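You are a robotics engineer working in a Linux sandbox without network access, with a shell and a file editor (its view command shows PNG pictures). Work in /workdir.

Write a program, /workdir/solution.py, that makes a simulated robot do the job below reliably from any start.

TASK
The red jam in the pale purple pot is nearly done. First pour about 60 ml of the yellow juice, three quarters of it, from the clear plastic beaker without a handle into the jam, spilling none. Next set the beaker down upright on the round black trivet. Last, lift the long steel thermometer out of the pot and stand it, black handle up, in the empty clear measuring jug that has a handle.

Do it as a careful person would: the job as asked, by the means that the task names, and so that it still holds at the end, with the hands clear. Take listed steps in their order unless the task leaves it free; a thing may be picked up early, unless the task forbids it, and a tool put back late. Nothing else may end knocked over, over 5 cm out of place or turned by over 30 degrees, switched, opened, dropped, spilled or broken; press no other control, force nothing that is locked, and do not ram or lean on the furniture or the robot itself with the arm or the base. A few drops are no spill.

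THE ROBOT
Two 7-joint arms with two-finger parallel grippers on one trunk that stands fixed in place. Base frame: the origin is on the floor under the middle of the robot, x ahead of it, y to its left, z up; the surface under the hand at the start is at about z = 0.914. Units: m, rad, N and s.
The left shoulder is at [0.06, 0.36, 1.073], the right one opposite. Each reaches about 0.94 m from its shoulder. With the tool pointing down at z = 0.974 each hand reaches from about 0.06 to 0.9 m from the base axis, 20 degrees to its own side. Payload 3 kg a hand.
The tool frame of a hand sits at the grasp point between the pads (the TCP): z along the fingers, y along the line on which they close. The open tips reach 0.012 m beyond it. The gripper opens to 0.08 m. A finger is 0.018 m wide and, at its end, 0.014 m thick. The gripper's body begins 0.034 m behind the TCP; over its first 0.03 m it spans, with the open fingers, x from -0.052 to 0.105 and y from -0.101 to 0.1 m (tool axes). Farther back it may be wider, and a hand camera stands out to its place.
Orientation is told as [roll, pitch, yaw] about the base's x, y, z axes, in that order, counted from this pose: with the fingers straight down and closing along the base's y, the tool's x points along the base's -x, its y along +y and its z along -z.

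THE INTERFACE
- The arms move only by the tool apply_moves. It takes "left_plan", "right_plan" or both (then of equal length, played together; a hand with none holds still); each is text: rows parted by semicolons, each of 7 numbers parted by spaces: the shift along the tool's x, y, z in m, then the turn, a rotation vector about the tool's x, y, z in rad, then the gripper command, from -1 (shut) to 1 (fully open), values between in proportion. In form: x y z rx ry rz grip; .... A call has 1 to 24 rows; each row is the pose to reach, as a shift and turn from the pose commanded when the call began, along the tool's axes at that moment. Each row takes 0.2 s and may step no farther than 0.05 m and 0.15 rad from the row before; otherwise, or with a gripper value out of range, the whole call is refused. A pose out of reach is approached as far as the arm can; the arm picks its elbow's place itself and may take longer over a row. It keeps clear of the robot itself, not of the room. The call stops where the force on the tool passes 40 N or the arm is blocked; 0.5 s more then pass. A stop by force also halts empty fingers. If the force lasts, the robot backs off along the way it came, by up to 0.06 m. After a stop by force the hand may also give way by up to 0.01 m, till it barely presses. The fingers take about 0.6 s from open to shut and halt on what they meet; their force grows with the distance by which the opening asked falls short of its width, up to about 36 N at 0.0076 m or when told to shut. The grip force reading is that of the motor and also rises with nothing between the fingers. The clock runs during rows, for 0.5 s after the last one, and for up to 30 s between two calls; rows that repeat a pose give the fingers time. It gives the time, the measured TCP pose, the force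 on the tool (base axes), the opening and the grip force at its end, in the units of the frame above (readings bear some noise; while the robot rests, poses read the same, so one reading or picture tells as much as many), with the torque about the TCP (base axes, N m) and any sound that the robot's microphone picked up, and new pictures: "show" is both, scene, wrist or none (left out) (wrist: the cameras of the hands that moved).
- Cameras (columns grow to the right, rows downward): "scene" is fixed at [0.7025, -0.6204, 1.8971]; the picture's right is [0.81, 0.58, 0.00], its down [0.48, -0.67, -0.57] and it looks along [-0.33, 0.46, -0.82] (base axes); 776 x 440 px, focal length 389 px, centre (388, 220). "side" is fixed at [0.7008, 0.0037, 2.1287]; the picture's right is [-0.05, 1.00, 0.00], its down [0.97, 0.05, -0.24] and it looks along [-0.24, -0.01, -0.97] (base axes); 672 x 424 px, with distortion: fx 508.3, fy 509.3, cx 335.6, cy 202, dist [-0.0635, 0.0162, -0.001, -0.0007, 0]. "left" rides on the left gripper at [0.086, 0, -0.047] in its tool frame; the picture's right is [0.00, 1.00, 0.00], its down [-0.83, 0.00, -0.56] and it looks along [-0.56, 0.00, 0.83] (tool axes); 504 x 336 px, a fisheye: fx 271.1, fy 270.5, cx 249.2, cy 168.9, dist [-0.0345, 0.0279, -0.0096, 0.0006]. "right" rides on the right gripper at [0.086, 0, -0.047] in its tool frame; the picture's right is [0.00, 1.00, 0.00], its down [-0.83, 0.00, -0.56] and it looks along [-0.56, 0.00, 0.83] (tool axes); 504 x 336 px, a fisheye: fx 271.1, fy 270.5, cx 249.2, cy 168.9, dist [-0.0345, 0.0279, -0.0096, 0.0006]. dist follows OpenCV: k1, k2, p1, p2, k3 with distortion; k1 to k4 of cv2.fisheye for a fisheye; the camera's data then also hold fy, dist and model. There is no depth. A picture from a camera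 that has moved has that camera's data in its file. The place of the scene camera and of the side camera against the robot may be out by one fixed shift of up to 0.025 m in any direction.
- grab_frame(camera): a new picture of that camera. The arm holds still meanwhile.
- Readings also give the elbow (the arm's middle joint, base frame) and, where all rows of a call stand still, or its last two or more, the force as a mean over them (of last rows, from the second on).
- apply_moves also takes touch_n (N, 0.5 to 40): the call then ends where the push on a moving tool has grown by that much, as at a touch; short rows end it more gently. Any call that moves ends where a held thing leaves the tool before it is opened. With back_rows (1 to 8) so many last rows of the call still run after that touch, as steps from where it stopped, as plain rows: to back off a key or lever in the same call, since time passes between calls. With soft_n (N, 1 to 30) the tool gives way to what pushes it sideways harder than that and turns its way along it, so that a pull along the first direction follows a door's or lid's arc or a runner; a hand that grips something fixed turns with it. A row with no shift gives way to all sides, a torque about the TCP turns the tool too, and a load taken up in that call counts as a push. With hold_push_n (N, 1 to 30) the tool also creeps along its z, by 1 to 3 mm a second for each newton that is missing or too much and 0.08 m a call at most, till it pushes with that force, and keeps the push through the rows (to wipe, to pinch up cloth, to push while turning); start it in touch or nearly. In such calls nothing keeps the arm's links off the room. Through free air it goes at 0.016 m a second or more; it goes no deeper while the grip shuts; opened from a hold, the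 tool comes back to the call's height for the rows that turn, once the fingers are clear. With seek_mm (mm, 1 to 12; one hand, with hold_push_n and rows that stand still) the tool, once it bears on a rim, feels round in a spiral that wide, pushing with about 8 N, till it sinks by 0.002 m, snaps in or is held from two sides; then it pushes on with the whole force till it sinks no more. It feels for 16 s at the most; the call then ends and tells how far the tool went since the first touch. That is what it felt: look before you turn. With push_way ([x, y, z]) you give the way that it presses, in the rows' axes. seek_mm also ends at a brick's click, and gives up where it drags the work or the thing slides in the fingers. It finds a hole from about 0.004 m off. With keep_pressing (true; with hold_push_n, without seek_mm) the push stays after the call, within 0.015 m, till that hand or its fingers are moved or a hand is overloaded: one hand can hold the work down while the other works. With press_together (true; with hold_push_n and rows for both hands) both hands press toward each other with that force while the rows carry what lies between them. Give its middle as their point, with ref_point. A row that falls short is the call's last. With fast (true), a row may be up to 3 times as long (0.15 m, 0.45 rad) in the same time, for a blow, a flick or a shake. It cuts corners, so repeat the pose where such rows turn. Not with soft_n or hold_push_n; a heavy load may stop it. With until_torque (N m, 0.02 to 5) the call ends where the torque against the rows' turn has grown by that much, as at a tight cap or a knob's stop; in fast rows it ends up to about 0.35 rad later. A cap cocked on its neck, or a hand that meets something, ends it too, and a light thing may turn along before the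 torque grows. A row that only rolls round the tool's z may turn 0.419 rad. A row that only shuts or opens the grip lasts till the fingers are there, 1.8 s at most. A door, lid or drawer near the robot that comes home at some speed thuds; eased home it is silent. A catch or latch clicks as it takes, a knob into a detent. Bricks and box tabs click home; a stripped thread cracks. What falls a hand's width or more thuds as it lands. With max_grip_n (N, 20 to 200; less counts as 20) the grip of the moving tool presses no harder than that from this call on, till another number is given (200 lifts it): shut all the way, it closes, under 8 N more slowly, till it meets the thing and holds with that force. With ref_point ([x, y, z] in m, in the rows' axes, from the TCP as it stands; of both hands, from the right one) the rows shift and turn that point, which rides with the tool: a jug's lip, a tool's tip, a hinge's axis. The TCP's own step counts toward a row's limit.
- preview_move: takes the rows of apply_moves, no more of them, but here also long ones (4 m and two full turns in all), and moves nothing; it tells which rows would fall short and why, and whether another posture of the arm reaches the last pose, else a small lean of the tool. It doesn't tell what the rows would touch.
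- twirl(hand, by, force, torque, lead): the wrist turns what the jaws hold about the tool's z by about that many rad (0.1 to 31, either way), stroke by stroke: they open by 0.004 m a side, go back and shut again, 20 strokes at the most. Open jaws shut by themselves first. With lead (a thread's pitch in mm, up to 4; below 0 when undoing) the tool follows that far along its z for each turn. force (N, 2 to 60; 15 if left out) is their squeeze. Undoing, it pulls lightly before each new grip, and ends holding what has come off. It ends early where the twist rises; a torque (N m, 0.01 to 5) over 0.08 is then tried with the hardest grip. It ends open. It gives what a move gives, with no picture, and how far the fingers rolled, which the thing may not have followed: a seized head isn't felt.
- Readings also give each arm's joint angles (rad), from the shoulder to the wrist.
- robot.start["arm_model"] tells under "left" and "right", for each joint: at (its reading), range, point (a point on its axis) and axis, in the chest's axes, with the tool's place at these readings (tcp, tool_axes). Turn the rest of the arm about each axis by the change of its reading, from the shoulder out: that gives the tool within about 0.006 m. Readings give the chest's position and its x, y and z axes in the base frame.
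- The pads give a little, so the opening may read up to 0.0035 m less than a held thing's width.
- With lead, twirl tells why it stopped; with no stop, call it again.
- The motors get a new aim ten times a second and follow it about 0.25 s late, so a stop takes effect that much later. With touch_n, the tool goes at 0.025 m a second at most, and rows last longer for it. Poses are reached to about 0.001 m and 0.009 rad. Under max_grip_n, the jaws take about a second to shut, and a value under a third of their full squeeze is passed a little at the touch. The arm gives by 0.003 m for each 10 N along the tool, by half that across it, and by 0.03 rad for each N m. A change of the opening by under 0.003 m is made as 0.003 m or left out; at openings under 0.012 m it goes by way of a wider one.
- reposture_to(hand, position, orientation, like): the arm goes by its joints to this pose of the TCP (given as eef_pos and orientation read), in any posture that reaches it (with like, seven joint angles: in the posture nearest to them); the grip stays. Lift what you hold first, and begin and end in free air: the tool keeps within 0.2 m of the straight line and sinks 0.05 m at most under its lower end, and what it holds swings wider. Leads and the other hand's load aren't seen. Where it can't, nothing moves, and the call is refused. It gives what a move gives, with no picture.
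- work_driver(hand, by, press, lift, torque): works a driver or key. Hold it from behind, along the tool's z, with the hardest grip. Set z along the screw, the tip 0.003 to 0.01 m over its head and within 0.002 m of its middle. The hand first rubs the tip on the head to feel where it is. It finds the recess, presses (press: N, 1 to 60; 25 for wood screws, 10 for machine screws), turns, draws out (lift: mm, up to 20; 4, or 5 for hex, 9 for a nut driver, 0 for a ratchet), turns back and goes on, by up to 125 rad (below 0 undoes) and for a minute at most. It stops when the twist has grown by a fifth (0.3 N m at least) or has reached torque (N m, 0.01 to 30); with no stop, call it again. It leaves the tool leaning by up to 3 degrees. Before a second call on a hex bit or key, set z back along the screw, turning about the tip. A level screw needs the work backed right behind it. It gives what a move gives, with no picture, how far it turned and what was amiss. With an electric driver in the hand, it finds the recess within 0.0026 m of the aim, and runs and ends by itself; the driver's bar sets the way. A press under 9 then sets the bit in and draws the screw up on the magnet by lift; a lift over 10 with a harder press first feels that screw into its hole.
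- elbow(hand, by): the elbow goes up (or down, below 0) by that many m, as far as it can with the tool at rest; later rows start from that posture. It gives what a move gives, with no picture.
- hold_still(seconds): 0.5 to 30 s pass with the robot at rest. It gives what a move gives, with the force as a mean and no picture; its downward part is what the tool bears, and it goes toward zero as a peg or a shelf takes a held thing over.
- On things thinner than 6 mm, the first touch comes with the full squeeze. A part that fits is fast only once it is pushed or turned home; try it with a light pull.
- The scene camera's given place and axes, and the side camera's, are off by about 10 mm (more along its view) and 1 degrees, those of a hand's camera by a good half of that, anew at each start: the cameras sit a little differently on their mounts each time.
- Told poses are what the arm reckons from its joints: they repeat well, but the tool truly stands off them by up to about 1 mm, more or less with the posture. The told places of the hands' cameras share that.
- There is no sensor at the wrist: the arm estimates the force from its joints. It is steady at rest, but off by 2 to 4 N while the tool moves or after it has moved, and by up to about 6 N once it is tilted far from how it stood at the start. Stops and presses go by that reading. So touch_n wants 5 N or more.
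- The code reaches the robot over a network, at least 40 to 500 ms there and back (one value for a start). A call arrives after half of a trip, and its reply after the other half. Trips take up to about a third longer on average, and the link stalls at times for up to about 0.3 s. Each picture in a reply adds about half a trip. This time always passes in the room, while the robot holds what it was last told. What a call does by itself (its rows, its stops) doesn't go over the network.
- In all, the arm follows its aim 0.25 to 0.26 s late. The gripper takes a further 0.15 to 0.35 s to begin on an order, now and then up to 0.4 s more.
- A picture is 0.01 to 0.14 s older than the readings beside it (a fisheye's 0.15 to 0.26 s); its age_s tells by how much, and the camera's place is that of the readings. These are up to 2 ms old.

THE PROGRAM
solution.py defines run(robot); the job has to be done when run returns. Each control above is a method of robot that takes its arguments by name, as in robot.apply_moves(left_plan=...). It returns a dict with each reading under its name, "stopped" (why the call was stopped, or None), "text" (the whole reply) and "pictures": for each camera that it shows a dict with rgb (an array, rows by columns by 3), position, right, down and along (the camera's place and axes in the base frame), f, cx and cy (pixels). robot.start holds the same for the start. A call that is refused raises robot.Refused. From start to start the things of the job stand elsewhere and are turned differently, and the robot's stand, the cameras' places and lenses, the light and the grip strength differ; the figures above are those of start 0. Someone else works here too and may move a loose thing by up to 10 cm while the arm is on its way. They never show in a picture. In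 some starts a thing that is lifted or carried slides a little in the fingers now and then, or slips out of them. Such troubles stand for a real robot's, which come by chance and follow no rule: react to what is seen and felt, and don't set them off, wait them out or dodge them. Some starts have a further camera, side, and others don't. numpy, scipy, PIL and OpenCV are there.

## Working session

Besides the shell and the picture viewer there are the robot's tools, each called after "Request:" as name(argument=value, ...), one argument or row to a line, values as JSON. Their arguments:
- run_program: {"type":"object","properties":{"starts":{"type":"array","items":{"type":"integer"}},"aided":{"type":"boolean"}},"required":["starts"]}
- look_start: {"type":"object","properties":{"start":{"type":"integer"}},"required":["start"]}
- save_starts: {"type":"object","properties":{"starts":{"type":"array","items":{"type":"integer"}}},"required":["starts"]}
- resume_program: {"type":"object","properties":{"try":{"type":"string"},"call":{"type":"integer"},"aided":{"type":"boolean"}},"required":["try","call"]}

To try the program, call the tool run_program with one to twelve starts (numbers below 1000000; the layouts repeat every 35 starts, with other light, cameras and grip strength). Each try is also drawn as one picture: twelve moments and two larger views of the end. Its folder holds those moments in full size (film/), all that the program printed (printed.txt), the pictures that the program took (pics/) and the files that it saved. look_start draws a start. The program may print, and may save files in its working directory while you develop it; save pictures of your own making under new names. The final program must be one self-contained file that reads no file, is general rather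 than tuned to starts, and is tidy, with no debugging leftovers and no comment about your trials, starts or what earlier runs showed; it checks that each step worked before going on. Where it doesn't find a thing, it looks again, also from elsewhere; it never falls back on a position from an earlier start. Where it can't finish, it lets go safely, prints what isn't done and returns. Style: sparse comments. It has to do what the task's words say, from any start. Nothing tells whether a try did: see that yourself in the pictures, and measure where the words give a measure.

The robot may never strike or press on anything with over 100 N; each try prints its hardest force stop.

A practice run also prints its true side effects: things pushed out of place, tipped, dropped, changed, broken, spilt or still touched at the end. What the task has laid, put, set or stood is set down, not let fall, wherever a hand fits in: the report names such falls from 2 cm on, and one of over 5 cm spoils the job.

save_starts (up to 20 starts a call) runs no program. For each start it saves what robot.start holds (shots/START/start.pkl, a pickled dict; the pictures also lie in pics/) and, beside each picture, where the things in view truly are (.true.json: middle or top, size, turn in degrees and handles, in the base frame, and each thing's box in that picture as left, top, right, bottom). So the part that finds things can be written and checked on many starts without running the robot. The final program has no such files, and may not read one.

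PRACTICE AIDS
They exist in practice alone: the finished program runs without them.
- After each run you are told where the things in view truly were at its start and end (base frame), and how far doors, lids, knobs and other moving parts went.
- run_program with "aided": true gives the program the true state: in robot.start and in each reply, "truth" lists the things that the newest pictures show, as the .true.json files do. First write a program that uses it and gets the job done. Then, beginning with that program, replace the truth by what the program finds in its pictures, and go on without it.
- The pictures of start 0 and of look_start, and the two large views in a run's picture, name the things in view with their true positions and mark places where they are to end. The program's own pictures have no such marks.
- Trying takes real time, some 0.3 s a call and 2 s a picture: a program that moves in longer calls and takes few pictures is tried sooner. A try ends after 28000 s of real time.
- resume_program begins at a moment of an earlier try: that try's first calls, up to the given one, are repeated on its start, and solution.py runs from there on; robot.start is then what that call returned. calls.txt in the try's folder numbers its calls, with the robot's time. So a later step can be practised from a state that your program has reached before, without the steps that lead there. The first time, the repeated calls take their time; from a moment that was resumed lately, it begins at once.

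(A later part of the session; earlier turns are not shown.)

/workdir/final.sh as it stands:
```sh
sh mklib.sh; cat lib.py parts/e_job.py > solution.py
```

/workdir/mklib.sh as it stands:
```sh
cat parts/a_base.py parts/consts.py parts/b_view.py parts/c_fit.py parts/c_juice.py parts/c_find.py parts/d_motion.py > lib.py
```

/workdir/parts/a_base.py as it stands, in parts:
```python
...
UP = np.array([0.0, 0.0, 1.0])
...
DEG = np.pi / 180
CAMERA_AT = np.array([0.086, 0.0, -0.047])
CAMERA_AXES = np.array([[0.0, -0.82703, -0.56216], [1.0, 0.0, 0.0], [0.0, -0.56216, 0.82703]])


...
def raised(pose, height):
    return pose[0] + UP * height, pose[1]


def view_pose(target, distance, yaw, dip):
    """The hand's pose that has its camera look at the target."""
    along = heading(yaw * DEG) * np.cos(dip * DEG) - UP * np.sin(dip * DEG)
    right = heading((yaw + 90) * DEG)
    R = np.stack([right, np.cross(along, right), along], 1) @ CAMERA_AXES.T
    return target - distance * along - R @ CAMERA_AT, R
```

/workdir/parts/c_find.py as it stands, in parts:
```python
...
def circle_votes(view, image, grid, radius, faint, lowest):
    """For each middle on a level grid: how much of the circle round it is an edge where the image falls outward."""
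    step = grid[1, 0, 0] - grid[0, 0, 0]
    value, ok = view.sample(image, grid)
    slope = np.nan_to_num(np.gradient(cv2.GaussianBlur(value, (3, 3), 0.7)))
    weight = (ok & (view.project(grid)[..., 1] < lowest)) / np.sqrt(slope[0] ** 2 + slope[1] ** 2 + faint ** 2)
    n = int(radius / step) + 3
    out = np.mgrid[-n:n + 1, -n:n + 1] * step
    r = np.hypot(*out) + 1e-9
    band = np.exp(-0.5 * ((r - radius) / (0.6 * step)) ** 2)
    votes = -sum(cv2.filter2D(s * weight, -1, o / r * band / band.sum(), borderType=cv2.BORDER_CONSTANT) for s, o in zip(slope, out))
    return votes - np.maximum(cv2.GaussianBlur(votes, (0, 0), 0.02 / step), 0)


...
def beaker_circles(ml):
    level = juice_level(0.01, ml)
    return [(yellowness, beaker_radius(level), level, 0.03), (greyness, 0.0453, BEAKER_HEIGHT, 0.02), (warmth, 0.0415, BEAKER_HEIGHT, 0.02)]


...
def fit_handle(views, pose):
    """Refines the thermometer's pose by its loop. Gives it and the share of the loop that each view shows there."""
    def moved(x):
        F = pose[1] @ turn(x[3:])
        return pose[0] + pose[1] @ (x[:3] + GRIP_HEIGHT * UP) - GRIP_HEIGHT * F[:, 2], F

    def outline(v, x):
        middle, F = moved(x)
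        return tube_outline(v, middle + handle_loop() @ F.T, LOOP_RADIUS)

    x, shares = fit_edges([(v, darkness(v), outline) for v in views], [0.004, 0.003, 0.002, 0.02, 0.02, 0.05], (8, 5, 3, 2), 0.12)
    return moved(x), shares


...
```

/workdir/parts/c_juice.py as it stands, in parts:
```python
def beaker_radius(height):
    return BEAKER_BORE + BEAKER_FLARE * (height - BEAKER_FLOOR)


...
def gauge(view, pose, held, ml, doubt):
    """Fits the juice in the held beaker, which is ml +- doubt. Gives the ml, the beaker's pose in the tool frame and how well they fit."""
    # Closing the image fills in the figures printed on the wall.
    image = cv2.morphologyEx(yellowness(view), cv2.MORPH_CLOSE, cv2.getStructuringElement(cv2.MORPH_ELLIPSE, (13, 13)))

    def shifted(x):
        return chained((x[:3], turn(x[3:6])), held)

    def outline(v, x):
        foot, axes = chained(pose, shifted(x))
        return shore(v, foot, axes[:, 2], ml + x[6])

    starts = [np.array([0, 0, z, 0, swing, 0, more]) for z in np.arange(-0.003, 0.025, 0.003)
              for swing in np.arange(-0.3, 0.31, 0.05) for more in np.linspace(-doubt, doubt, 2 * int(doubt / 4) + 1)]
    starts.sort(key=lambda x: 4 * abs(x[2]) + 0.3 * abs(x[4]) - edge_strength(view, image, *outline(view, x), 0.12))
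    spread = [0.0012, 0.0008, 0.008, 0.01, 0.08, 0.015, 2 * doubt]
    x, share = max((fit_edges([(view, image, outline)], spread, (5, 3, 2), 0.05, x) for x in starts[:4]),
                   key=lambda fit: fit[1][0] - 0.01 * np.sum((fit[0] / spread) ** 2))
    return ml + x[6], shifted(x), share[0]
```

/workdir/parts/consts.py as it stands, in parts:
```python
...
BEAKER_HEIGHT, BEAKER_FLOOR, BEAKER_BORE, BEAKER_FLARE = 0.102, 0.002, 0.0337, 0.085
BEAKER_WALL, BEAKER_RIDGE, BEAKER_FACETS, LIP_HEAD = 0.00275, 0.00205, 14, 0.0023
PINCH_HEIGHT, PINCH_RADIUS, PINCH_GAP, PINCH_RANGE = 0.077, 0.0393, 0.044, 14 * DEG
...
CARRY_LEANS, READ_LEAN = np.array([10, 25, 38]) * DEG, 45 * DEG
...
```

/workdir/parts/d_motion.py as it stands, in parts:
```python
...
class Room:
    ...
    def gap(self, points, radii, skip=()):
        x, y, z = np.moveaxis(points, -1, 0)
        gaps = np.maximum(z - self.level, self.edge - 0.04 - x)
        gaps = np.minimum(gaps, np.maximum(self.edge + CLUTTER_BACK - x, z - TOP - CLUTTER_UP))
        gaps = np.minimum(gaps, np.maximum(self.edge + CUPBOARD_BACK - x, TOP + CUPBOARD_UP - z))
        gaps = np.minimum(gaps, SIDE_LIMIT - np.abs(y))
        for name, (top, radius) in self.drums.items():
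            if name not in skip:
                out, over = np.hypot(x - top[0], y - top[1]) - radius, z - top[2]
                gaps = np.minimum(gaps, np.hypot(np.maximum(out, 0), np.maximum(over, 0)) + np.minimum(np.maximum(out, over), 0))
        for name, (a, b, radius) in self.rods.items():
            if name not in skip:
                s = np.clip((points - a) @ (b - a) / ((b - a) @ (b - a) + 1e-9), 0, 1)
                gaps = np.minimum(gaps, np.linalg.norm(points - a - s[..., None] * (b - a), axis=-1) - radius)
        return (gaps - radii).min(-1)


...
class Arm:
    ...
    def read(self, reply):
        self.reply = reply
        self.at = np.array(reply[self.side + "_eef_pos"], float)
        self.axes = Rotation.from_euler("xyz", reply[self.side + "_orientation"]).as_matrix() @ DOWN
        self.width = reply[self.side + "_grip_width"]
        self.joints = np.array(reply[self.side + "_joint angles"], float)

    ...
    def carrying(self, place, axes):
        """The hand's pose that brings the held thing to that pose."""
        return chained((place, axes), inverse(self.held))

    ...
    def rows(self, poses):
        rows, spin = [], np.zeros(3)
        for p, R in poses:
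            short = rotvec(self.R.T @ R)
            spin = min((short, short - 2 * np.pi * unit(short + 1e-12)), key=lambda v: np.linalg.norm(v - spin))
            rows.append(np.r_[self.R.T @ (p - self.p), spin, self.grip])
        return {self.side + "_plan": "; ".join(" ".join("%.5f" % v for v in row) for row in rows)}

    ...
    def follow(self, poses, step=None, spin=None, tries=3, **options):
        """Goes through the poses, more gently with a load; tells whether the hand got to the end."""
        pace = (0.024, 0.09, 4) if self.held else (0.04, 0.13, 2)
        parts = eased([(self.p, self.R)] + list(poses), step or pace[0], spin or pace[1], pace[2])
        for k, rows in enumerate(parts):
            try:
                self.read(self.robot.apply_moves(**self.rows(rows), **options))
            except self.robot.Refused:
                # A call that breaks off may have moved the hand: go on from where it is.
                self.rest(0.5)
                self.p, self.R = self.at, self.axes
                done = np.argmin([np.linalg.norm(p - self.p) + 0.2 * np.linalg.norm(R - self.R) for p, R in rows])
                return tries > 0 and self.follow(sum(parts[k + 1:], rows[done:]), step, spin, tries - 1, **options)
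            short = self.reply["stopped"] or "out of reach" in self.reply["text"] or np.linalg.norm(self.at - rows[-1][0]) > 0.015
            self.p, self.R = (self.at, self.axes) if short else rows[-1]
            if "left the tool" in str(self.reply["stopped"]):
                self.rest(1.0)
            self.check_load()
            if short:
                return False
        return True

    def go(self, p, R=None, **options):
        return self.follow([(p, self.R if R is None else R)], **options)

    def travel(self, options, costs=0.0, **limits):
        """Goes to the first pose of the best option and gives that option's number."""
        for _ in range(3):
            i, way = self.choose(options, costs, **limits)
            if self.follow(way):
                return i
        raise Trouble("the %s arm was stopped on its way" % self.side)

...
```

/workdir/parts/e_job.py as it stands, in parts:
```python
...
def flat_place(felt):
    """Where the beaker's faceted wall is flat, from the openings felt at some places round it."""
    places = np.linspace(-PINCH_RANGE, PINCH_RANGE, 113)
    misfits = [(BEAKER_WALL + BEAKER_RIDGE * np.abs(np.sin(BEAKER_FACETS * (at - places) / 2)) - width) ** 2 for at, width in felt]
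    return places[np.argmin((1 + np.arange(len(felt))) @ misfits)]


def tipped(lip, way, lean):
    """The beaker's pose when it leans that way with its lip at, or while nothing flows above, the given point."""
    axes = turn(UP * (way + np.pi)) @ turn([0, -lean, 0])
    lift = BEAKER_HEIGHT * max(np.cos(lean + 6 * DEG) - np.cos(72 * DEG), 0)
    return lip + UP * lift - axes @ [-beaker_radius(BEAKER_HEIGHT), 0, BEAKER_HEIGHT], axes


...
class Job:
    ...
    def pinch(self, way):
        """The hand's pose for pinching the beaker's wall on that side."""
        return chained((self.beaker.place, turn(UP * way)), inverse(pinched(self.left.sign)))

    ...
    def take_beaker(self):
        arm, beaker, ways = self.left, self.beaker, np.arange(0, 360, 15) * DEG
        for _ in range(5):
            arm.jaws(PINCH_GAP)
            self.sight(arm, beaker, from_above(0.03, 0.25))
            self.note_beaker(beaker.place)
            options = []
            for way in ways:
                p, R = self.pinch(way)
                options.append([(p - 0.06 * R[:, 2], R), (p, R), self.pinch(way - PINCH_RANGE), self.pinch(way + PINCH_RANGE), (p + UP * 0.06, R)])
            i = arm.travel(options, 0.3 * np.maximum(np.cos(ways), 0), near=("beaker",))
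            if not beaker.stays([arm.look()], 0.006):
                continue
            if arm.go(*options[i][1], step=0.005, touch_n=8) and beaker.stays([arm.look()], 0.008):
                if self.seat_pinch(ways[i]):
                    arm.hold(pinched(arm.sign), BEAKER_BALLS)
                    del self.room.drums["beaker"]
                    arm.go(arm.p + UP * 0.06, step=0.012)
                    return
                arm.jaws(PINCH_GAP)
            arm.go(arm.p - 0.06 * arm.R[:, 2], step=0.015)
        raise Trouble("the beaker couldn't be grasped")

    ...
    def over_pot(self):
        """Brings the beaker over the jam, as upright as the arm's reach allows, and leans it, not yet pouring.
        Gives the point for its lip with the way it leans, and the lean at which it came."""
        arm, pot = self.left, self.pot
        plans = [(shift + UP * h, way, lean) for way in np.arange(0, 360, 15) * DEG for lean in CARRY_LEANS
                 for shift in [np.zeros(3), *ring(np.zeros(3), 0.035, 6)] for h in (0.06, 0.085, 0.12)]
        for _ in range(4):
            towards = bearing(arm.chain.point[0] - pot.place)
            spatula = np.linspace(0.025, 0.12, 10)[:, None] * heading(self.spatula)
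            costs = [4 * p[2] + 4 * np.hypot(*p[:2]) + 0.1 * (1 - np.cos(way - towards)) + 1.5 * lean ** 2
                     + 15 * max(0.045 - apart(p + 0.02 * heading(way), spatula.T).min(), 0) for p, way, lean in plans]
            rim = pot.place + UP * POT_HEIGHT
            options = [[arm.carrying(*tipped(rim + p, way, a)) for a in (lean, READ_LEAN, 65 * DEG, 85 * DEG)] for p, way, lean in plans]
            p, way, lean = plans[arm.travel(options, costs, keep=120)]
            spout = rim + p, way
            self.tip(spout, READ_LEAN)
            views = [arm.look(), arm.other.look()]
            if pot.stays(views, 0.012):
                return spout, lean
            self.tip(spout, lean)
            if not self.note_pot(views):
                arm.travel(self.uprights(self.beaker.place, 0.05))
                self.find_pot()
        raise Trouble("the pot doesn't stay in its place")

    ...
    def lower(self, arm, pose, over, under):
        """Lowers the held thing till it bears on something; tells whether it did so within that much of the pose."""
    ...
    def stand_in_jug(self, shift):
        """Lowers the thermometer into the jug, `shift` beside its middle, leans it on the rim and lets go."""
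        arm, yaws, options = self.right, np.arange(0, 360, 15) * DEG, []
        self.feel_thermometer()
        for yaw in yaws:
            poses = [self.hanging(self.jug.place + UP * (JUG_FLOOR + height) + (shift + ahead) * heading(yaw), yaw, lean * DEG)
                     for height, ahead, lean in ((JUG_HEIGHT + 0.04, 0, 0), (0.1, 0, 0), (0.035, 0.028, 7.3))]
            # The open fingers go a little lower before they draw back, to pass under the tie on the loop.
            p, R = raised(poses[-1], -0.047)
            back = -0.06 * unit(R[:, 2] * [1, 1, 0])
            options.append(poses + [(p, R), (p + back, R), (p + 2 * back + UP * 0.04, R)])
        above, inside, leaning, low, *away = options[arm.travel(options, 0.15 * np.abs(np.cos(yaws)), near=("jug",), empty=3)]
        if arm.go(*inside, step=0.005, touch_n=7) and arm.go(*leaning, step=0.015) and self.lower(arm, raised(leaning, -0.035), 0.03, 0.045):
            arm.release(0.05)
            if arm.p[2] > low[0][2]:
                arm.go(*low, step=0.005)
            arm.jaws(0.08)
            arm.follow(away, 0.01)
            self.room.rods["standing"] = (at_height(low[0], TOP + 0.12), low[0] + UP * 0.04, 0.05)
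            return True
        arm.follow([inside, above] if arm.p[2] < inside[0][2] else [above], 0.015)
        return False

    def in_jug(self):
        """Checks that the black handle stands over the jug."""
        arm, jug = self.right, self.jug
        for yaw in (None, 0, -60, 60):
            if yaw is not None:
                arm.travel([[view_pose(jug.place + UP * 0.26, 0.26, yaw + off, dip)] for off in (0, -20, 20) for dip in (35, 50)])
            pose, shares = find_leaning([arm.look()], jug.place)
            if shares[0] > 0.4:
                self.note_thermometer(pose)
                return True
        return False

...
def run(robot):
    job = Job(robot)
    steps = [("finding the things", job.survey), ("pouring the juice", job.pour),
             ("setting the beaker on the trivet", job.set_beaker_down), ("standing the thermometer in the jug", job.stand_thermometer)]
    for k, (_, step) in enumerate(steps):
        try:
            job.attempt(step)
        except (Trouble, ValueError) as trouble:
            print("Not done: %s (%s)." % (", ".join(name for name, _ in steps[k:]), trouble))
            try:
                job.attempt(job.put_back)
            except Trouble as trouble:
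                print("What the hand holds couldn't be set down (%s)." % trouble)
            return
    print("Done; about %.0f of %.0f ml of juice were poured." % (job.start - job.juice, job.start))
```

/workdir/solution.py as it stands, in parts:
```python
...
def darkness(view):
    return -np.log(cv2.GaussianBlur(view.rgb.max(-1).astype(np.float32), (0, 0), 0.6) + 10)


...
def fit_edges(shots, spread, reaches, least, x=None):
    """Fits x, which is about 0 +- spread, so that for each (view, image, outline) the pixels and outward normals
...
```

```bash
cd /workdir && cat ed.py && cp solution.py v/before_wrap.py && cat > v/wrap.py <<'EOF'
import sys
sys.path.insert(0, '/workdir')
def sub(f, a, b):
    p = '/workdir/parts/' + f
    s = open(p).read()
    assert s.count(a) == 1, (f, a, s.count(a))
    open(p, 'w').write(s.replace(a, b))

sub('c_juice.py', '''    """Fits the juice in the held beaker, which is ml +- doubt. Gives the ml, the beaker's pose in the tool frame and how well they fit."""''',
 '''    """Fits the juice in the held beaker, which is ml +- doubt.
    Gives the ml, the beaker's pose in the tool frame and how well they fit."""''')
sub('c_find.py', '''    votes = -sum(cv2.filter2D(s * weight, -1, o / r * band / band.sum(), borderType=cv2.BORDER_CONSTANT) for s, o in zip(slope, out))''',
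 '''    votes = -sum(cv2.filter2D(s * weight, -1, o / r * band / band.sum(), borderType=cv2.BORDER_CONSTANT)
                 for s, o in zip(slope, out))''')
sub('c_find.py', '''    return [(yellowness, beaker_radius(level), level, 0.03), (greyness, 0.0453, BEAKER_HEIGHT, 0.02), (warmth, 0.0415, BEAKER_HEIGHT, 0.02)]''',
 '''    return [(yellowness, beaker_radius(level), level, 0.03),
            (greyness, 0.0453, BEAKER_HEIGHT, 0.02), (warmth, 0.0415, BEAKER_HEIGHT, 0.02)]''')
sub('c_find.py', '''    x, shares = fit_edges([(v, darkness(v), outline) for v in views], [0.004, 0.003, 0.002, 0.02, 0.02, 0.05], (8, 5, 3, 2), 0.12)''',
 '''    spread = [0.004, 0.003, 0.002, 0.02, 0.02, 0.05]
    x, shares = fit_edges([(v, darkness(v), outline) for v in views], spread, (8, 5, 3, 2), 0.12)''')
sub('d_motion.py', '''                gaps = np.minimum(gaps, np.hypot(np.maximum(out, 0), np.maximum(over, 0)) + np.minimum(np.maximum(out, over), 0))''',
 '''                outside, inside = np.hypot(np.maximum(out, 0), np.maximum(over, 0)), np.minimum(np.maximum(out, over), 0)
                gaps = np.minimum(gaps, outside + inside)''')
sub('d_motion.py', '''            short = self.reply["stopped"] or "out of reach" in self.reply["text"] or np.linalg.norm(self.at - rows[-1][0]) > 0.015''',
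 '''            missed = np.linalg.norm(self.at - rows[-1][0]) > 0.015
            short = self.reply["stopped"] or "out of reach" in self.reply["text"] or missed''')
sub('e_job.py', '''    misfits = [(BEAKER_WALL + BEAKER_RIDGE * np.abs(np.sin(BEAKER_FACETS * (at - places) / 2)) - width) ** 2 for at, width in felt]''',
 '''    misfits = [(BEAKER_WALL + BEAKER_RIDGE * np.abs(np.sin(BEAKER_FACETS * (at - places) / 2)) - width) ** 2
               for at, width in felt]''')
sub('e_job.py', '''                options.append([(p - 0.06 * R[:, 2], R), (p, R), self.pinch(way - PINCH_RANGE), self.pinch(way + PINCH_RANGE), (p + UP * 0.06, R)])''',
 '''                beside = [self.pinch(way - PINCH_RANGE), self.pinch(way + PINCH_RANGE)]
                options.append([(p - 0.06 * R[:, 2], R), (p, R), *beside, (p + UP * 0.06, R)])''')
sub('e_job.py', '''            options = [[arm.carrying(*tipped(rim + p, way, a)) for a in (lean, READ_LEAN, 65 * DEG, 85 * DEG)] for p, way, lean in plans]''',
 '''            options = [[arm.carrying(*tipped(rim + p, way, a)) for a in (lean, READ_LEAN, 65 * DEG, 85 * DEG)]
                       for p, way, lean in plans]''')
sub('e_job.py', '''        if arm.go(*inside, step=0.005, touch_n=7) and arm.go(*leaning, step=0.015) and self.lower(arm, raised(leaning, -0.035), 0.03, 0.045):''',
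 '''        entered = arm.go(*inside, step=0.005, touch_n=7) and arm.go(*leaning, step=0.015)
        if entered and self.lower(arm, raised(leaning, -0.035), 0.03, 0.045):''')
sub('e_job.py', '''                arm.travel([[view_pose(jug.place + UP * 0.26, 0.26, yaw + off, dip)] for off in (0, -20, 20) for dip in (35, 50)])''',
 '''                arm.travel([[view_pose(jug.place + UP * 0.26, 0.26, yaw + off, dip)]
                            for off in (0, -20, 20) for dip in (35, 50)])''')
sub('e_job.py', '''             ("setting the beaker on the trivet", job.set_beaker_down), ("standing the thermometer in the jug", job.stand_thermometer)]''',
 '''             ("setting the beaker on the trivet", job.set_beaker_down),
             ("standing the thermometer in the jug", job.stand_thermometer)]''')
EOF
python3 v/wrap.py && cat mklib.sh && sh final.sh && python3 -m py_compile solution.py && awk 'length>128 {print FILENAME": "FNR": "length}' solution.py; diff v/before_wrap.py solution.py | wc -l; head -20 parts/consts.py; tail -5 parts/a_base.py
```

```text
def sub(f,a,b):
    f='parts/'+f; s=open(f).read(); assert s.count(a)==1,(f,a,s.count(a)); open(f,'w').write(s.replace(a,b))
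def span(f,a,b,new):
    f='parts/'+f; s=open(f).read(); i=s.index(a); j=s.index(b,i) if b else len(s); open(f,'w').write(s[:i]+new+s[j:])
cat parts/a_base.py parts/consts.py parts/b_view.py parts/c_fit.py parts/c_juice.py parts/c_find.py parts/d_motion.py > lib.py
60

JUICE_ML, POUR_SHARE = 80.0, 0.75
CLUTTER_BACK, CLUTTER_UP, CUPBOARD_BACK, CUPBOARD_UP, SIDE_LIMIT = 0.405, 0.1, 0.41, 0.465, 0.79
POT_HEIGHT, POT_REACH = 0.122, 0.186
BEAKER_HEIGHT, BEAKER_FLOOR, BEAKER_BORE, BEAKER_FLARE = 0.102, 0.002, 0.0337, 0.085
BEAKER_WALL, BEAKER_RIDGE, BEAKER_FACETS, LIP_HEAD = 0.00275, 0.00205, 14, 0.0023
PINCH_HEIGHT, PINCH_RADIUS, PINCH_GAP, PINCH_RANGE = 0.077, 0.0393, 0.044, 14 * DEG
TRIVET_RADIUS, TRIVET_HEIGHT = 0.09, 0.018
JUG_HEIGHT, JUG_FLOOR, JUG_REACH = 0.145, 0.004, 0.11
CLIP_RADIUS, CLIP_HEIGHT, CLIP_LEAN = 0.1328, 0.1668, 8 * DEG
FOOT_DEPTH, GRIP_HEIGHT, LOOP_RADIUS = 0.1635, 0.111, 0.0046
CARRY_LEANS, READ_LEAN = np.array([10, 25, 38]) * DEG, 45 * DEG
LEAST_GAP, BARRED = 0.008, 100.0
FINGER_ROW, LAST_ROW = 246, 332
    """The hand's pose that has its camera look at the target."""
    along = heading(yaw * DEG) * np.cos(dip * DEG) - UP * np.sin(dip * DEG)
    right = heading((yaw + 90) * DEG)
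    R = np.stack([right, np.cross(along, right), along], 1) @ CAMERA_AXES.T
    return target - distance * along - R @ CAMERA_AT, R
```

```bash
cd /workdir && python3 - <<'EOF'
a=open('parts/a_base.py').read()
c=open('parts/consts.py').read()
key="CAMERA_AXES = np.array([[0.0, -0.82703, -0.56216], [1.0, 0.0, 0.0], [0.0, -0.56216, 0.82703]])\n"
assert a.count(key)==1
open('parts/a_base.py','w').write(a.replace(key,key+c))
open('parts/consts.py','w').write('')
EOF
sh final.sh && python3 -m py_compile solution.py && sed -n 1,40p solution.py && sed -n 95,110p solution.py && cp solution.py v/final_1.py
```

```text
"""Pours three quarters of the juice into the jam, sets the beaker on the trivet and stands the thermometer in the jug.

Everything is found with the hand cameras. The left hand works with the beaker, the right one with the thermometer.
A pose is a pair of a position and a rotation matrix.
"""
import cv2
import numpy as np
from scipy.optimize import brentq, least_squares
from scipy.spatial.transform import Rotation

TOP = 0.914
UP = np.array([0.0, 0.0, 1.0])
DOWN = np.diag([-1.0, 1.0, -1.0])
DEG = np.pi / 180
CAMERA_AT = np.array([0.086, 0.0, -0.047])
CAMERA_AXES = np.array([[0.0, -0.82703, -0.56216], [1.0, 0.0, 0.0], [0.0, -0.56216, 0.82703]])

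JUICE_ML, POUR_SHARE = 80.0, 0.75
CLUTTER_BACK, CLUTTER_UP, CUPBOARD_BACK, CUPBOARD_UP, SIDE_LIMIT = 0.405, 0.1, 0.41, 0.465, 0.79
POT_HEIGHT, POT_REACH = 0.122, 0.186
BEAKER_HEIGHT, BEAKER_FLOOR, BEAKER_BORE, BEAKER_FLARE = 0.102, 0.002, 0.0337, 0.085
BEAKER_WALL, BEAKER_RIDGE, BEAKER_FACETS, LIP_HEAD = 0.00275, 0.00205, 14, 0.0023
PINCH_HEIGHT, PINCH_RADIUS, PINCH_GAP, PINCH_RANGE = 0.077, 0.0393, 0.044, 14 * DEG
TRIVET_RADIUS, TRIVET_HEIGHT = 0.09, 0.018
JUG_HEIGHT, JUG_FLOOR, JUG_REACH = 0.145, 0.004, 0.11
CLIP_RADIUS, CLIP_HEIGHT, CLIP_LEAN = 0.1328, 0.1668, 8 * DEG
FOOT_DEPTH, GRIP_HEIGHT, LOOP_RADIUS = 0.1635, 0.111, 0.0046
CARRY_LEANS, READ_LEAN = np.array([10, 25, 38]) * DEG, 45 * DEG
LEAST_GAP, BARRED = 0.008, 100.0
FINGER_ROW, LAST_ROW = 246, 332


class Trouble(Exception):
    """A step did not work."""


class NoWay(Trouble):
    """No free way to the pose was found."""


def raised(pose, height):
    return pose[0] + UP * height, pose[1]


def view_pose(target, distance, yaw, dip):
    """The hand's pose that has its camera look at the target."""
    along = heading(yaw * DEG) * np.cos(dip * DEG) - UP * np.sin(dip * DEG)
    right = heading((yaw + 90) * DEG)
    R = np.stack([right, np.cross(along, right), along], 1) @ CAMERA_AXES.T
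    return target - distance * along - R @ CAMERA_AT, R


class View:
    """A picture with its camera; `fix` is the shift and turn of the camera on its mount."""

    def __init__(self, pic, fix=None):
```

Request:
run_program(
  starts=[2000,2001,2002,2003,2004,2005],
)

```text
start 2000: the program ran to its end; ended at 214 s after 128 calls; force stops 0; side effects: none; picture: runs/037_start2000/film.png
truly, at the start (base frame, m): measuring beaker middle [0.386, 0.184, 0.965], turned -78.0 degrees; jam pot middle [0.513, -0.033, 0.975], turned -3.0 degrees; trivet top [0.386, 0.457, 0.932], turned 10.0 degrees; jam thermometer middle [0.563, 0.096, 1.08], turned -22.0 degrees; measuring jug top [0.429, -0.522, 0.918], turned 118.0 degrees; thermometer clip middle [0.567, 0.096, 1.024], turned to -7.7 degrees (shut -19.0, open 25.0); dotted spatula middle [0.409, -0.06, 1.015], turned 105.0 degrees; jar lid middle [0.745, 0.18, 0.994], turned -80.0 degrees; strawberry middle [0.61, -0.32, 0.929], turned -90.0 degrees; strawberry middle [0.65, -0.37, 0.93], turned -23.0 degrees; strawberry middle [0.69, -0.336, 0.927], turned 46.0 degrees; capped canning jar middle [0.745, 0.18, 0.956], turned -80.0 degrees; strawberry middle [0.6, -0.415, 0.929], turned 111.0 degrees; open canning jar middle [0.745, 0.28, 0.956], turned -60.0 degrees; dial middle [0.755, 0.065, 0.962], turned to 0.0 degrees (shut 0.0, open 355.0); strawberry middle [0.7, -0.405, 0.93], turned 178.0 degrees
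truly, at the end (base frame, m): measuring beaker middle [0.385, 0.458, 0.983], turned -62.0 degrees; jam pot middle [0.513, -0.033, 0.975], turned -3.0 degrees; trivet top [0.386, 0.457, 0.932], turned 10.0 degrees; jam thermometer middle [0.43, -0.481, 1.081], turned 179.0 degrees; measuring jug top [0.429, -0.522, 0.918], turned 118.0 degrees; thermometer clip middle [0.426, -0.494, 1.028], turned to -19.0 degrees (shut -19.0, open 25.0); trivet middle [0.386, 0.457, 0.923], turned 10.0 degrees; dotted spatula middle [0.409, -0.059, 1.015], turned 106.0 degrees; measuring jug middle [0.422, -0.509, 0.986], turned 118.0 degrees
truly, parts that move: thermometer clip turns from -19 (shut) to 25 (open) degrees: -7.7 at the start, -19 to -7.7 on the way, -19 at the end; dial turns from 0 (shut) to 355 (open) degrees: 0 at the start, 0 to 0 on the way, 0 at the end; front right burner knob turns from 0 (shut) to 165 (open) degrees: 0 at the start, 0 to 0 on the way, 0 at the end; back right burner knob turns from 0 (shut) to 165 (open) degrees: 0 at the start, 0 to 0 on the way, 0 at the end; kitchen scale tare button slides from 0 (shut) to 2 (open) mm: -0 at the start, -0 to -0 on the way, -0 at the end
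Done; about 61 of 82 ml of juice were poured.

start 2001: the program ran to its end; ended at 249 s after 129 calls; force stops 0; side effects: none; picture: runs/037_start2001/film.png
truly, at the start (base frame, m): measuring beaker middle [0.408, 0.283, 0.965], turned 21.0 degrees; jam pot middle [0.456, -0.013, 0.975], turned -28.0 degrees; trivet top [0.397, 0.519, 0.932], turned 94.0 degrees; jam thermometer middle [0.557, 0.082, 1.08], turned -48.0 degrees; measuring jug top [0.448, -0.472, 0.918], turned 102.0 degrees; jar lid middle [0.745, 0.23, 0.994], turned -80.0 degrees; thermometer clip middle [0.561, 0.08, 1.024], turned to -7.7 degrees (shut -19.0, open 25.0); dotted spatula middle [0.351, 0.008, 1.015], turned 79.0 degrees; open canning jar middle [0.745, 0.33, 0.956], turned -60.0 degrees; capped canning jar middle [0.745, 0.23, 0.956], turned -80.0 degrees; spoon rest middle [0.675, 0.45, 0.928], turned -6.0 degrees; trivet middle [0.397, 0.519, 0.923], turned 94.0 degrees; dial middle [0.755, 0.115, 0.962], turned to 0.0 degrees (shut 0.0, open 355.0); strawberry middle [0.61, -0.27, 0.929], turned -90.0 degrees; ladle middle [0.845, 0.39, 0.958], turned -87.0 degrees
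truly, at the end (base frame, m): measuring beaker middle [0.395, 0.521, 0.983], turned 15.0 degrees; jam pot middle [0.456, -0.013, 0.975], turned -28.0 degrees; trivet top [0.397, 0.519, 0.932], turned 93.0 degrees; jam thermometer middle [0.453, -0.431, 1.082], turned 179.0 degrees; measuring jug top [0.448, -0.472, 0.918], turned 102.0 degrees; thermometer clip middle [0.449, -0.443, 1.028], turned to -19.0 degrees (shut -19.0, open 25.0); trivet middle [0.397, 0.519, 0.923], turned 93.0 degrees; measuring jug middle [0.445, -0.458, 0.986], turned 102.0 degrees; dotted spatula middle [0.351, 0.008, 1.015], turned 80.0 degrees
truly, parts that move: thermometer clip turns from -19 (shut) to 25 (open) degrees: -7.7 at the start, -19 to -7.7 on the way, -19 at the end; dial turns from 0 (shut) to 355 (open) degrees: 0 at the start, 0 to 0 on the way, 0 at the end; drawer cabinet top drawer slides from 0 (shut) to 400 (open) mm: 0 at the start, 0 to 0 on the way, 0 at the end; front right burner knob turns from 0 (shut) to 165 (open) degrees: 0 at the start, 0 to 0 on the way, 0 at the end; back right burner knob turns from 0 (shut) to 165 (open) degrees: 0 at the start, 0 to 0 on the way, 0 at the end; kitchen scale tare button slides from 0 (shut) to 2 (open) mm: -0 at the start, -0 to -0 on the way, -0 at the end
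Done; about 61 of 81 ml of juice were poured.

start 2002: the program ran to its end; ended at 227 s after 134 calls; force stops 0; side effects: none; picture: runs/037_start2002/film.png
truly, at the start (base frame, m): measuring beaker middle [0.509, 0.196, 0.965], turned -109.0 degrees; jam pot middle [0.403, -0.078, 0.975], turned -87.0 degrees; trivet top [0.423, 0.408, 0.932], turned 3.0 degrees; jam thermometer middle [0.536, -0.116, 1.08], turned -107.0 degrees; measuring jug top [0.422, -0.557, 0.918], turned 2.0 degrees; thermometer clip middle [0.536, -0.12, 1.024], turned to -7.7 degrees (shut -19.0, open 25.0); dotted spatula middle [0.367, 0.023, 1.015], turned 20.0 degrees; jar lid middle [0.745, 0.18, 0.994], turned -80.0 degrees; dial middle [0.755, 0.065, 0.962], turned to 0.0 degrees (shut 0.0, open 355.0); capped canning jar middle [0.745, 0.18, 0.956], turned -80.0 degrees; strawberry middle [0.61, -0.32, 0.929], turned -90.0 degrees; kitchen timer middle [0.755, 0.065, 0.931], turned -100.0 degrees; open canning jar middle [0.745, 0.28, 0.956], turned -60.0 degrees; strawberry middle [0.6, -0.415, 0.929], turned 111.0 degrees; strawberry middle [0.65, -0.37, 0.93], turned -23.0 degrees
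truly, at the end (base frame, m): measuring beaker middle [0.44, 0.406, 0.983], turned -113.0 degrees; jam pot middle [0.403, -0.078, 0.975], turned -87.0 degrees; trivet top [0.423, 0.408, 0.932], turned 3.0 degrees; jam thermometer middle [0.425, -0.514, 1.082], turned -180.0 degrees; measuring jug top [0.422, -0.556, 0.918], turned 3.0 degrees; thermometer clip middle [0.42, -0.527, 1.028], turned to -19.0 degrees (shut -19.0, open 25.0); trivet middle [0.423, 0.408, 0.923], turned 3.0 degrees; measuring jug middle [0.437, -0.555, 0.986], turned 3.0 degrees
truly, parts that move: thermometer clip turns from -19 (shut) to 25 (open) degrees: -7.7 at the start, -19 to -7.6 on the way, -19 at the end; dial turns from 0 (shut) to 355 (open) degrees: 0 at the start, 0 to 0 on the way, 0 at the end; front right burner knob turns from 0 (shut) to 165 (open) degrees: 0 at the start, 0 to 0 on the way, 0 at the end; kitchen scale tare button slides from 0 (shut) to 2 (open) mm: -0 at the start, -0 to -0 on the way, -0 at the end
Done; about 59 of 81 ml of juice were poured.

start 2003: the program ran to its end; ended at 206 s after 131 calls; force stops 0; side effects: none; picture: runs/037_start2003/film.png
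truly, at the start (base frame, m): measuring beaker middle [0.4, 0.19, 0.965], turned -90.0 degrees; jam pot middle [0.48, -0.08, 0.975], turned -90.0 degrees; trivet top [0.38, 0.408, 0.932], turned 150.0 degrees; jam thermometer middle [0.611, -0.124, 1.08], turned -109.0 degrees; measuring jug top [0.474, -0.461, 0.918], turned -82.0 degrees; dotted spatula middle [0.449, 0.022, 1.015], turned 18.0 degrees; jar lid middle [0.745, 0.18, 0.994], turned -80.0 degrees; measuring jug middle [0.476, -0.476, 0.986], turned -82.0 degrees; strawberry middle [0.61, -0.32, 0.929], turned -90.0 degrees; slotted spoon middle [0.992, -0.33, 1.267], turned 173.0 degrees; strawberry middle [0.65, -0.37, 0.93], turned -23.0 degrees; skimmer middle [0.992, -0.23, 1.257], turned -175.0 degrees; strawberry middle [0.6, -0.415, 0.929], turned 111.0 degrees; strawberry middle [0.69, -0.336, 0.927], turned 46.0 degrees; capped canning jar middle [0.745, 0.18, 0.956], turned -80.0 degrees; dial middle [0.755, 0.065, 0.962], turned to 0.0 degrees (shut 0.0, open 355.0)
truly, at the end (base frame, m): measuring beaker middle [0.38, 0.408, 0.983], turned 156.0 degrees; jam pot middle [0.48, -0.08, 0.975], turned -90.0 degrees; trivet top [0.38, 0.408, 0.932], turned 150.0 degrees; jam thermometer middle [0.476, -0.416, 1.081], turned 179.0 degrees; measuring jug top [0.474, -0.461, 0.918], turned -82.0 degrees; thermometer clip middle [0.472, -0.431, 1.028], turned to -19.0 degrees (shut -19.0, open 25.0); trivet middle [0.38, 0.408, 0.923], turned 150.0 degrees; dotted spatula middle [0.449, 0.022, 1.015], turned 18.0 degrees; measuring jug middle [0.476, -0.476, 0.986], turned -82.0 degrees
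truly, parts that move: dial turns from 0 (shut) to 355 (open) degrees: 0 at the start, 0 to 0 on the way, 0 at the end; front right burner knob turns from 0 (shut) to 165 (open) degrees: 0 at the start, 0 to 0 on the way, 0 at the end; wide cabinet drawer slides from 0 (shut) to 400 (open) mm: 0 at the start, 0 to 0 on the way, 0 at the end; thermometer clip turns from -19 (shut) to 25 (open) degrees: -19 at the start, -19 to -19 on the way, -19 at the end
Done; about 61 of 80 ml of juice were poured.

start 2004: the program ran to its end; ended at 230 s after 134 calls; force stops 0; side effects: none; picture: runs/037_start2004/film.png
truly, at the start (base frame, m): measuring beaker middle [0.333, 0.227, 0.965], turned -11.0 degrees; jam pot middle [0.497, -0.023, 0.975], turned 7.0 degrees; trivet top [0.418, 0.457, 0.932], turned -100.0 degrees; jam thermometer middle [0.525, 0.113, 1.08], turned -13.0 degrees; measuring jug top [0.402, -0.544, 0.918], turned -175.0 degrees; dotted spatula middle [0.399, -0.066, 1.015], turned 114.0 degrees; thermometer clip middle [0.529, 0.113, 1.024], turned to -7.7 degrees (shut -19.0, open 25.0); strawberry middle [0.61, -0.27, 0.929], turned -90.0 degrees; strawberry middle [0.65, -0.32, 0.93], turned -23.0 degrees; strawberry middle [0.69, -0.286, 0.927], turned 46.0 degrees; strawberry middle [0.6, -0.365, 0.929], turned 111.0 degrees
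truly, at the end (base frame, m): measuring beaker middle [0.418, 0.459, 0.983], turned -39.0 degrees; jam pot middle [0.497, -0.023, 0.975], turned 7.0 degrees; trivet top [0.418, 0.457, 0.932], turned -100.0 degrees; jam thermometer middle [0.406, -0.502, 1.082], turned 178.0 degrees; measuring jug top [0.402, -0.544, 0.918], turned -175.0 degrees; trivet middle [0.418, 0.457, 0.923], turned -100.0 degrees; dotted spatula middle [0.399, -0.066, 1.015], turned 115.0 degrees; measuring jug middle [0.387, -0.545, 0.986], turned -175.0 degrees
truly, parts that move: thermometer clip turns from -19 (shut) to 25 (open) degrees: -7.7 at the start, -19 to -7.7 on the way, -19 at the end; drawer cabinet top drawer slides from 0 (shut) to 400 (open) mm: 0 at the start, 0 to 0 on the way, 0 at the end; dial turns from 0 (shut) to 355 (open) degrees: 0 at the start, 0 to 0 on the way, 0 at the end; front right burner knob turns from 0 (shut) to 165 (open) degrees: 0 at the start, 0 to 0 on the way, 0 at the end; kitchen scale tare button slides from 0 (shut) to 2 (open) mm: -0 at the start, -0 to -0 on the way, -0 at the end
Done; about 60 of 79 ml of juice were poured.

start 2005: the program ran to its end; ended at 225 s after 139 calls; force stops 0; side effects: none; picture: runs/037_start2005/film.png
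truly, at the start (base frame, m): measuring beaker middle [0.616, 0.269, 0.965], turned 79.0 degrees; jam pot middle [0.415, 0.011, 0.975], turned -86.0 degrees; trivet top [0.393, 0.563, 0.932], turned 166.0 degrees; jam thermometer middle [0.549, -0.025, 1.08], turned -106.0 degrees; dotted spatula middle [0.377, 0.111, 1.015], turned 21.0 degrees; jar lid middle [0.745, 0.23, 0.994], turned -80.0 degrees; strawberry middle [0.61, -0.27, 0.929], turned -90.0 degrees; measuring jug middle [0.364, -0.351, 0.986], turned 56.0 degrees; open canning jar middle [0.745, 0.33, 0.956], turned -60.0 degrees; capped canning jar middle [0.745, 0.23, 0.956], turned -80.0 degrees; spoon rest middle [0.675, 0.45, 0.928], turned -6.0 degrees; strawberry middle [0.65, -0.32, 0.93], turned -23.0 degrees; strawberry middle [0.69, -0.286, 0.927], turned 46.0 degrees; trivet middle [0.393, 0.563, 0.923], turned 166.0 degrees; strawberry middle [0.6, -0.365, 0.929], turned 111.0 degrees
truly, at the end (base frame, m): measuring beaker middle [0.393, 0.563, 0.983], turned 42.0 degrees; jam pot middle [0.415, 0.011, 0.975], turned -86.0 degrees; trivet top [0.393, 0.563, 0.932], turned 166.0 degrees; jam thermometer middle [0.36, -0.322, 1.081], turned 180.0 degrees; measuring jug top [0.356, -0.363, 0.918], turned 56.0 degrees; trivet middle [0.393, 0.563, 0.923], turned 166.0 degrees; dotted spatula middle [0.377, 0.111, 1.015], turned 22.0 degrees; measuring jug middle [0.364, -0.351, 0.986], turned 56.0 degrees
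truly, parts that move: dial turns from 0 (shut) to 355 (open) degrees: 0 at the start, 0 to 0 on the way, 0 at the end; thermometer clip turns from -19 (shut) to 25 (open) degrees: -7.7 at the start, -7.7 to -7.7 on the way, -7.7 at the end; front right burner knob turns from 0 (shut) to 165 (open) degrees: 0 at the start, 0 to 0 on the way, 0 at the end; back right burner knob turns from 0 (shut) to 165 (open) degrees: 0 at the start, 0 to 0 on the way, 0 at the end
Done; about 59 of 80 ml of juice were poured.
```

View /workdir/runs/037_start2000/film.png

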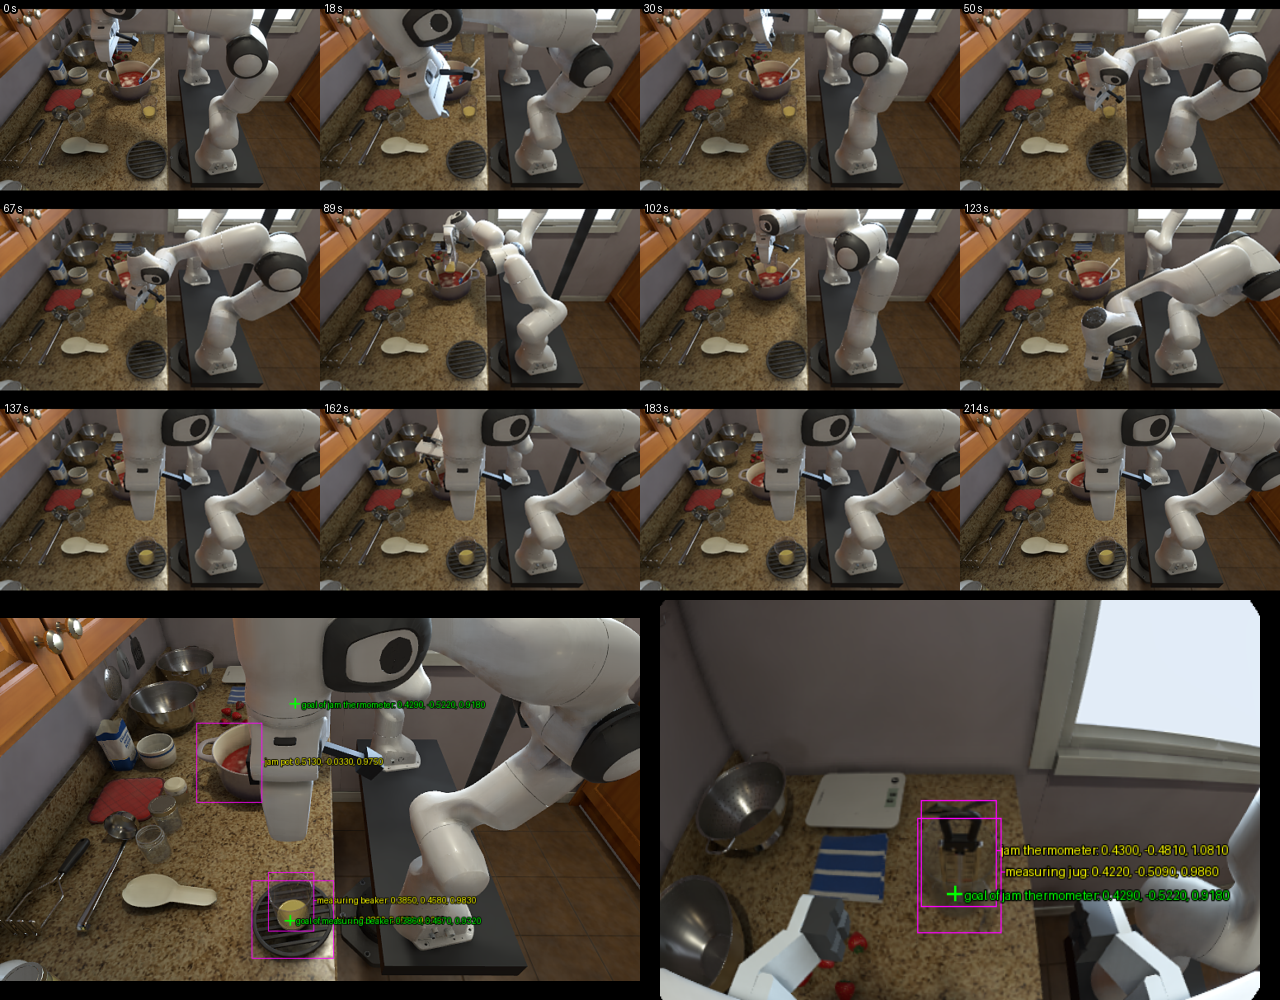

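```bash
cd /workdir && ls runs/037_start2000 runs/037_start2000/film runs/037_start2000/pics | head -90; cat runs/037_start200*/printed.txt; cat mont.py
```

```text
runs/037_start2000:
calls.txt
film
film.png
pics
printed.txt
solution.py

runs/037_start2000/film:
00_0s.png
01_18s.png
02_30s.png
03_50s.png
04_67s.png
05_89s.png
06_102s.png
07_123s.png
08_137s.png
09_162s.png
10_183s.png
11_214s.png

runs/037_start2000/pics:
000_left.json
000_left.png
000_right.json
000_right.png
000_scene.json
000_scene.png
000_side.json
000_side.png
007_left.json
007_left.png
012_left.json
012_left.png
016_right.json
016_right.png
021_right.json
021_right.png
026_right.json
026_right.png
030_right.json
030_right.png
035_left.json
035_left.png
040_left.json
040_left.png
046_left.json
046_left.png
051_left.json
051_left.png
055_left.json
055_left.png
064_left.json
064_left.png
066_right.json
066_right.png
068_left.json
068_left.png
078_left.json
078_left.png
086_left.json
086_left.png
088_left.json
088_left.png
099_left.json
099_left.png
102_left.json
102_left.png
110_right.json
110_right.png
116_right.json
116_right.png
120_right.json
120_right.png
126_right.json
126_right.png
139_right.json
139_right.png
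153_right.json
153_right.png
Done; about 61 of 82 ml of juice were poured.
Done; about 61 of 81 ml of juice were poured.
Done; about 59 of 81 ml of juice were poured.
Done; about 61 of 80 ml of juice were poured.
Done; about 60 of 79 ml of juice were poured.
Done; about 59 of 80 ml of juice were poured.
import cv2,numpy as np,sys
def mont(files,cols,out,scale=1.0,labels=None):
    ims=[]
    for i,f in enumerate(files):
        im=cv2.imread(f) if isinstance(f,str) else f.copy()
        if scale!=1: im=cv2.resize(im,None,fx=scale,fy=scale,interpolation=cv2.INTER_AREA if scale<1 else cv2.INTER_CUBIC)
        if labels: cv2.putText(im,str(labels[i]),(4,16),0,0.55,(0,255,0),2)
        ims.append(im)
    h=max(i.shape[0] for i in ims);w=max(i.shape[1] for i in ims)
    rows=(len(ims)+cols-1)//cols
    M=np.zeros((rows*h,cols*w,3),np.uint8)
    for k,im in enumerate(ims): M[k//cols*h:k//cols*h+im.shape[0],k%cols*w:k%cols*w+im.shape[1]]=im
    cv2.imwrite(out,M)
```

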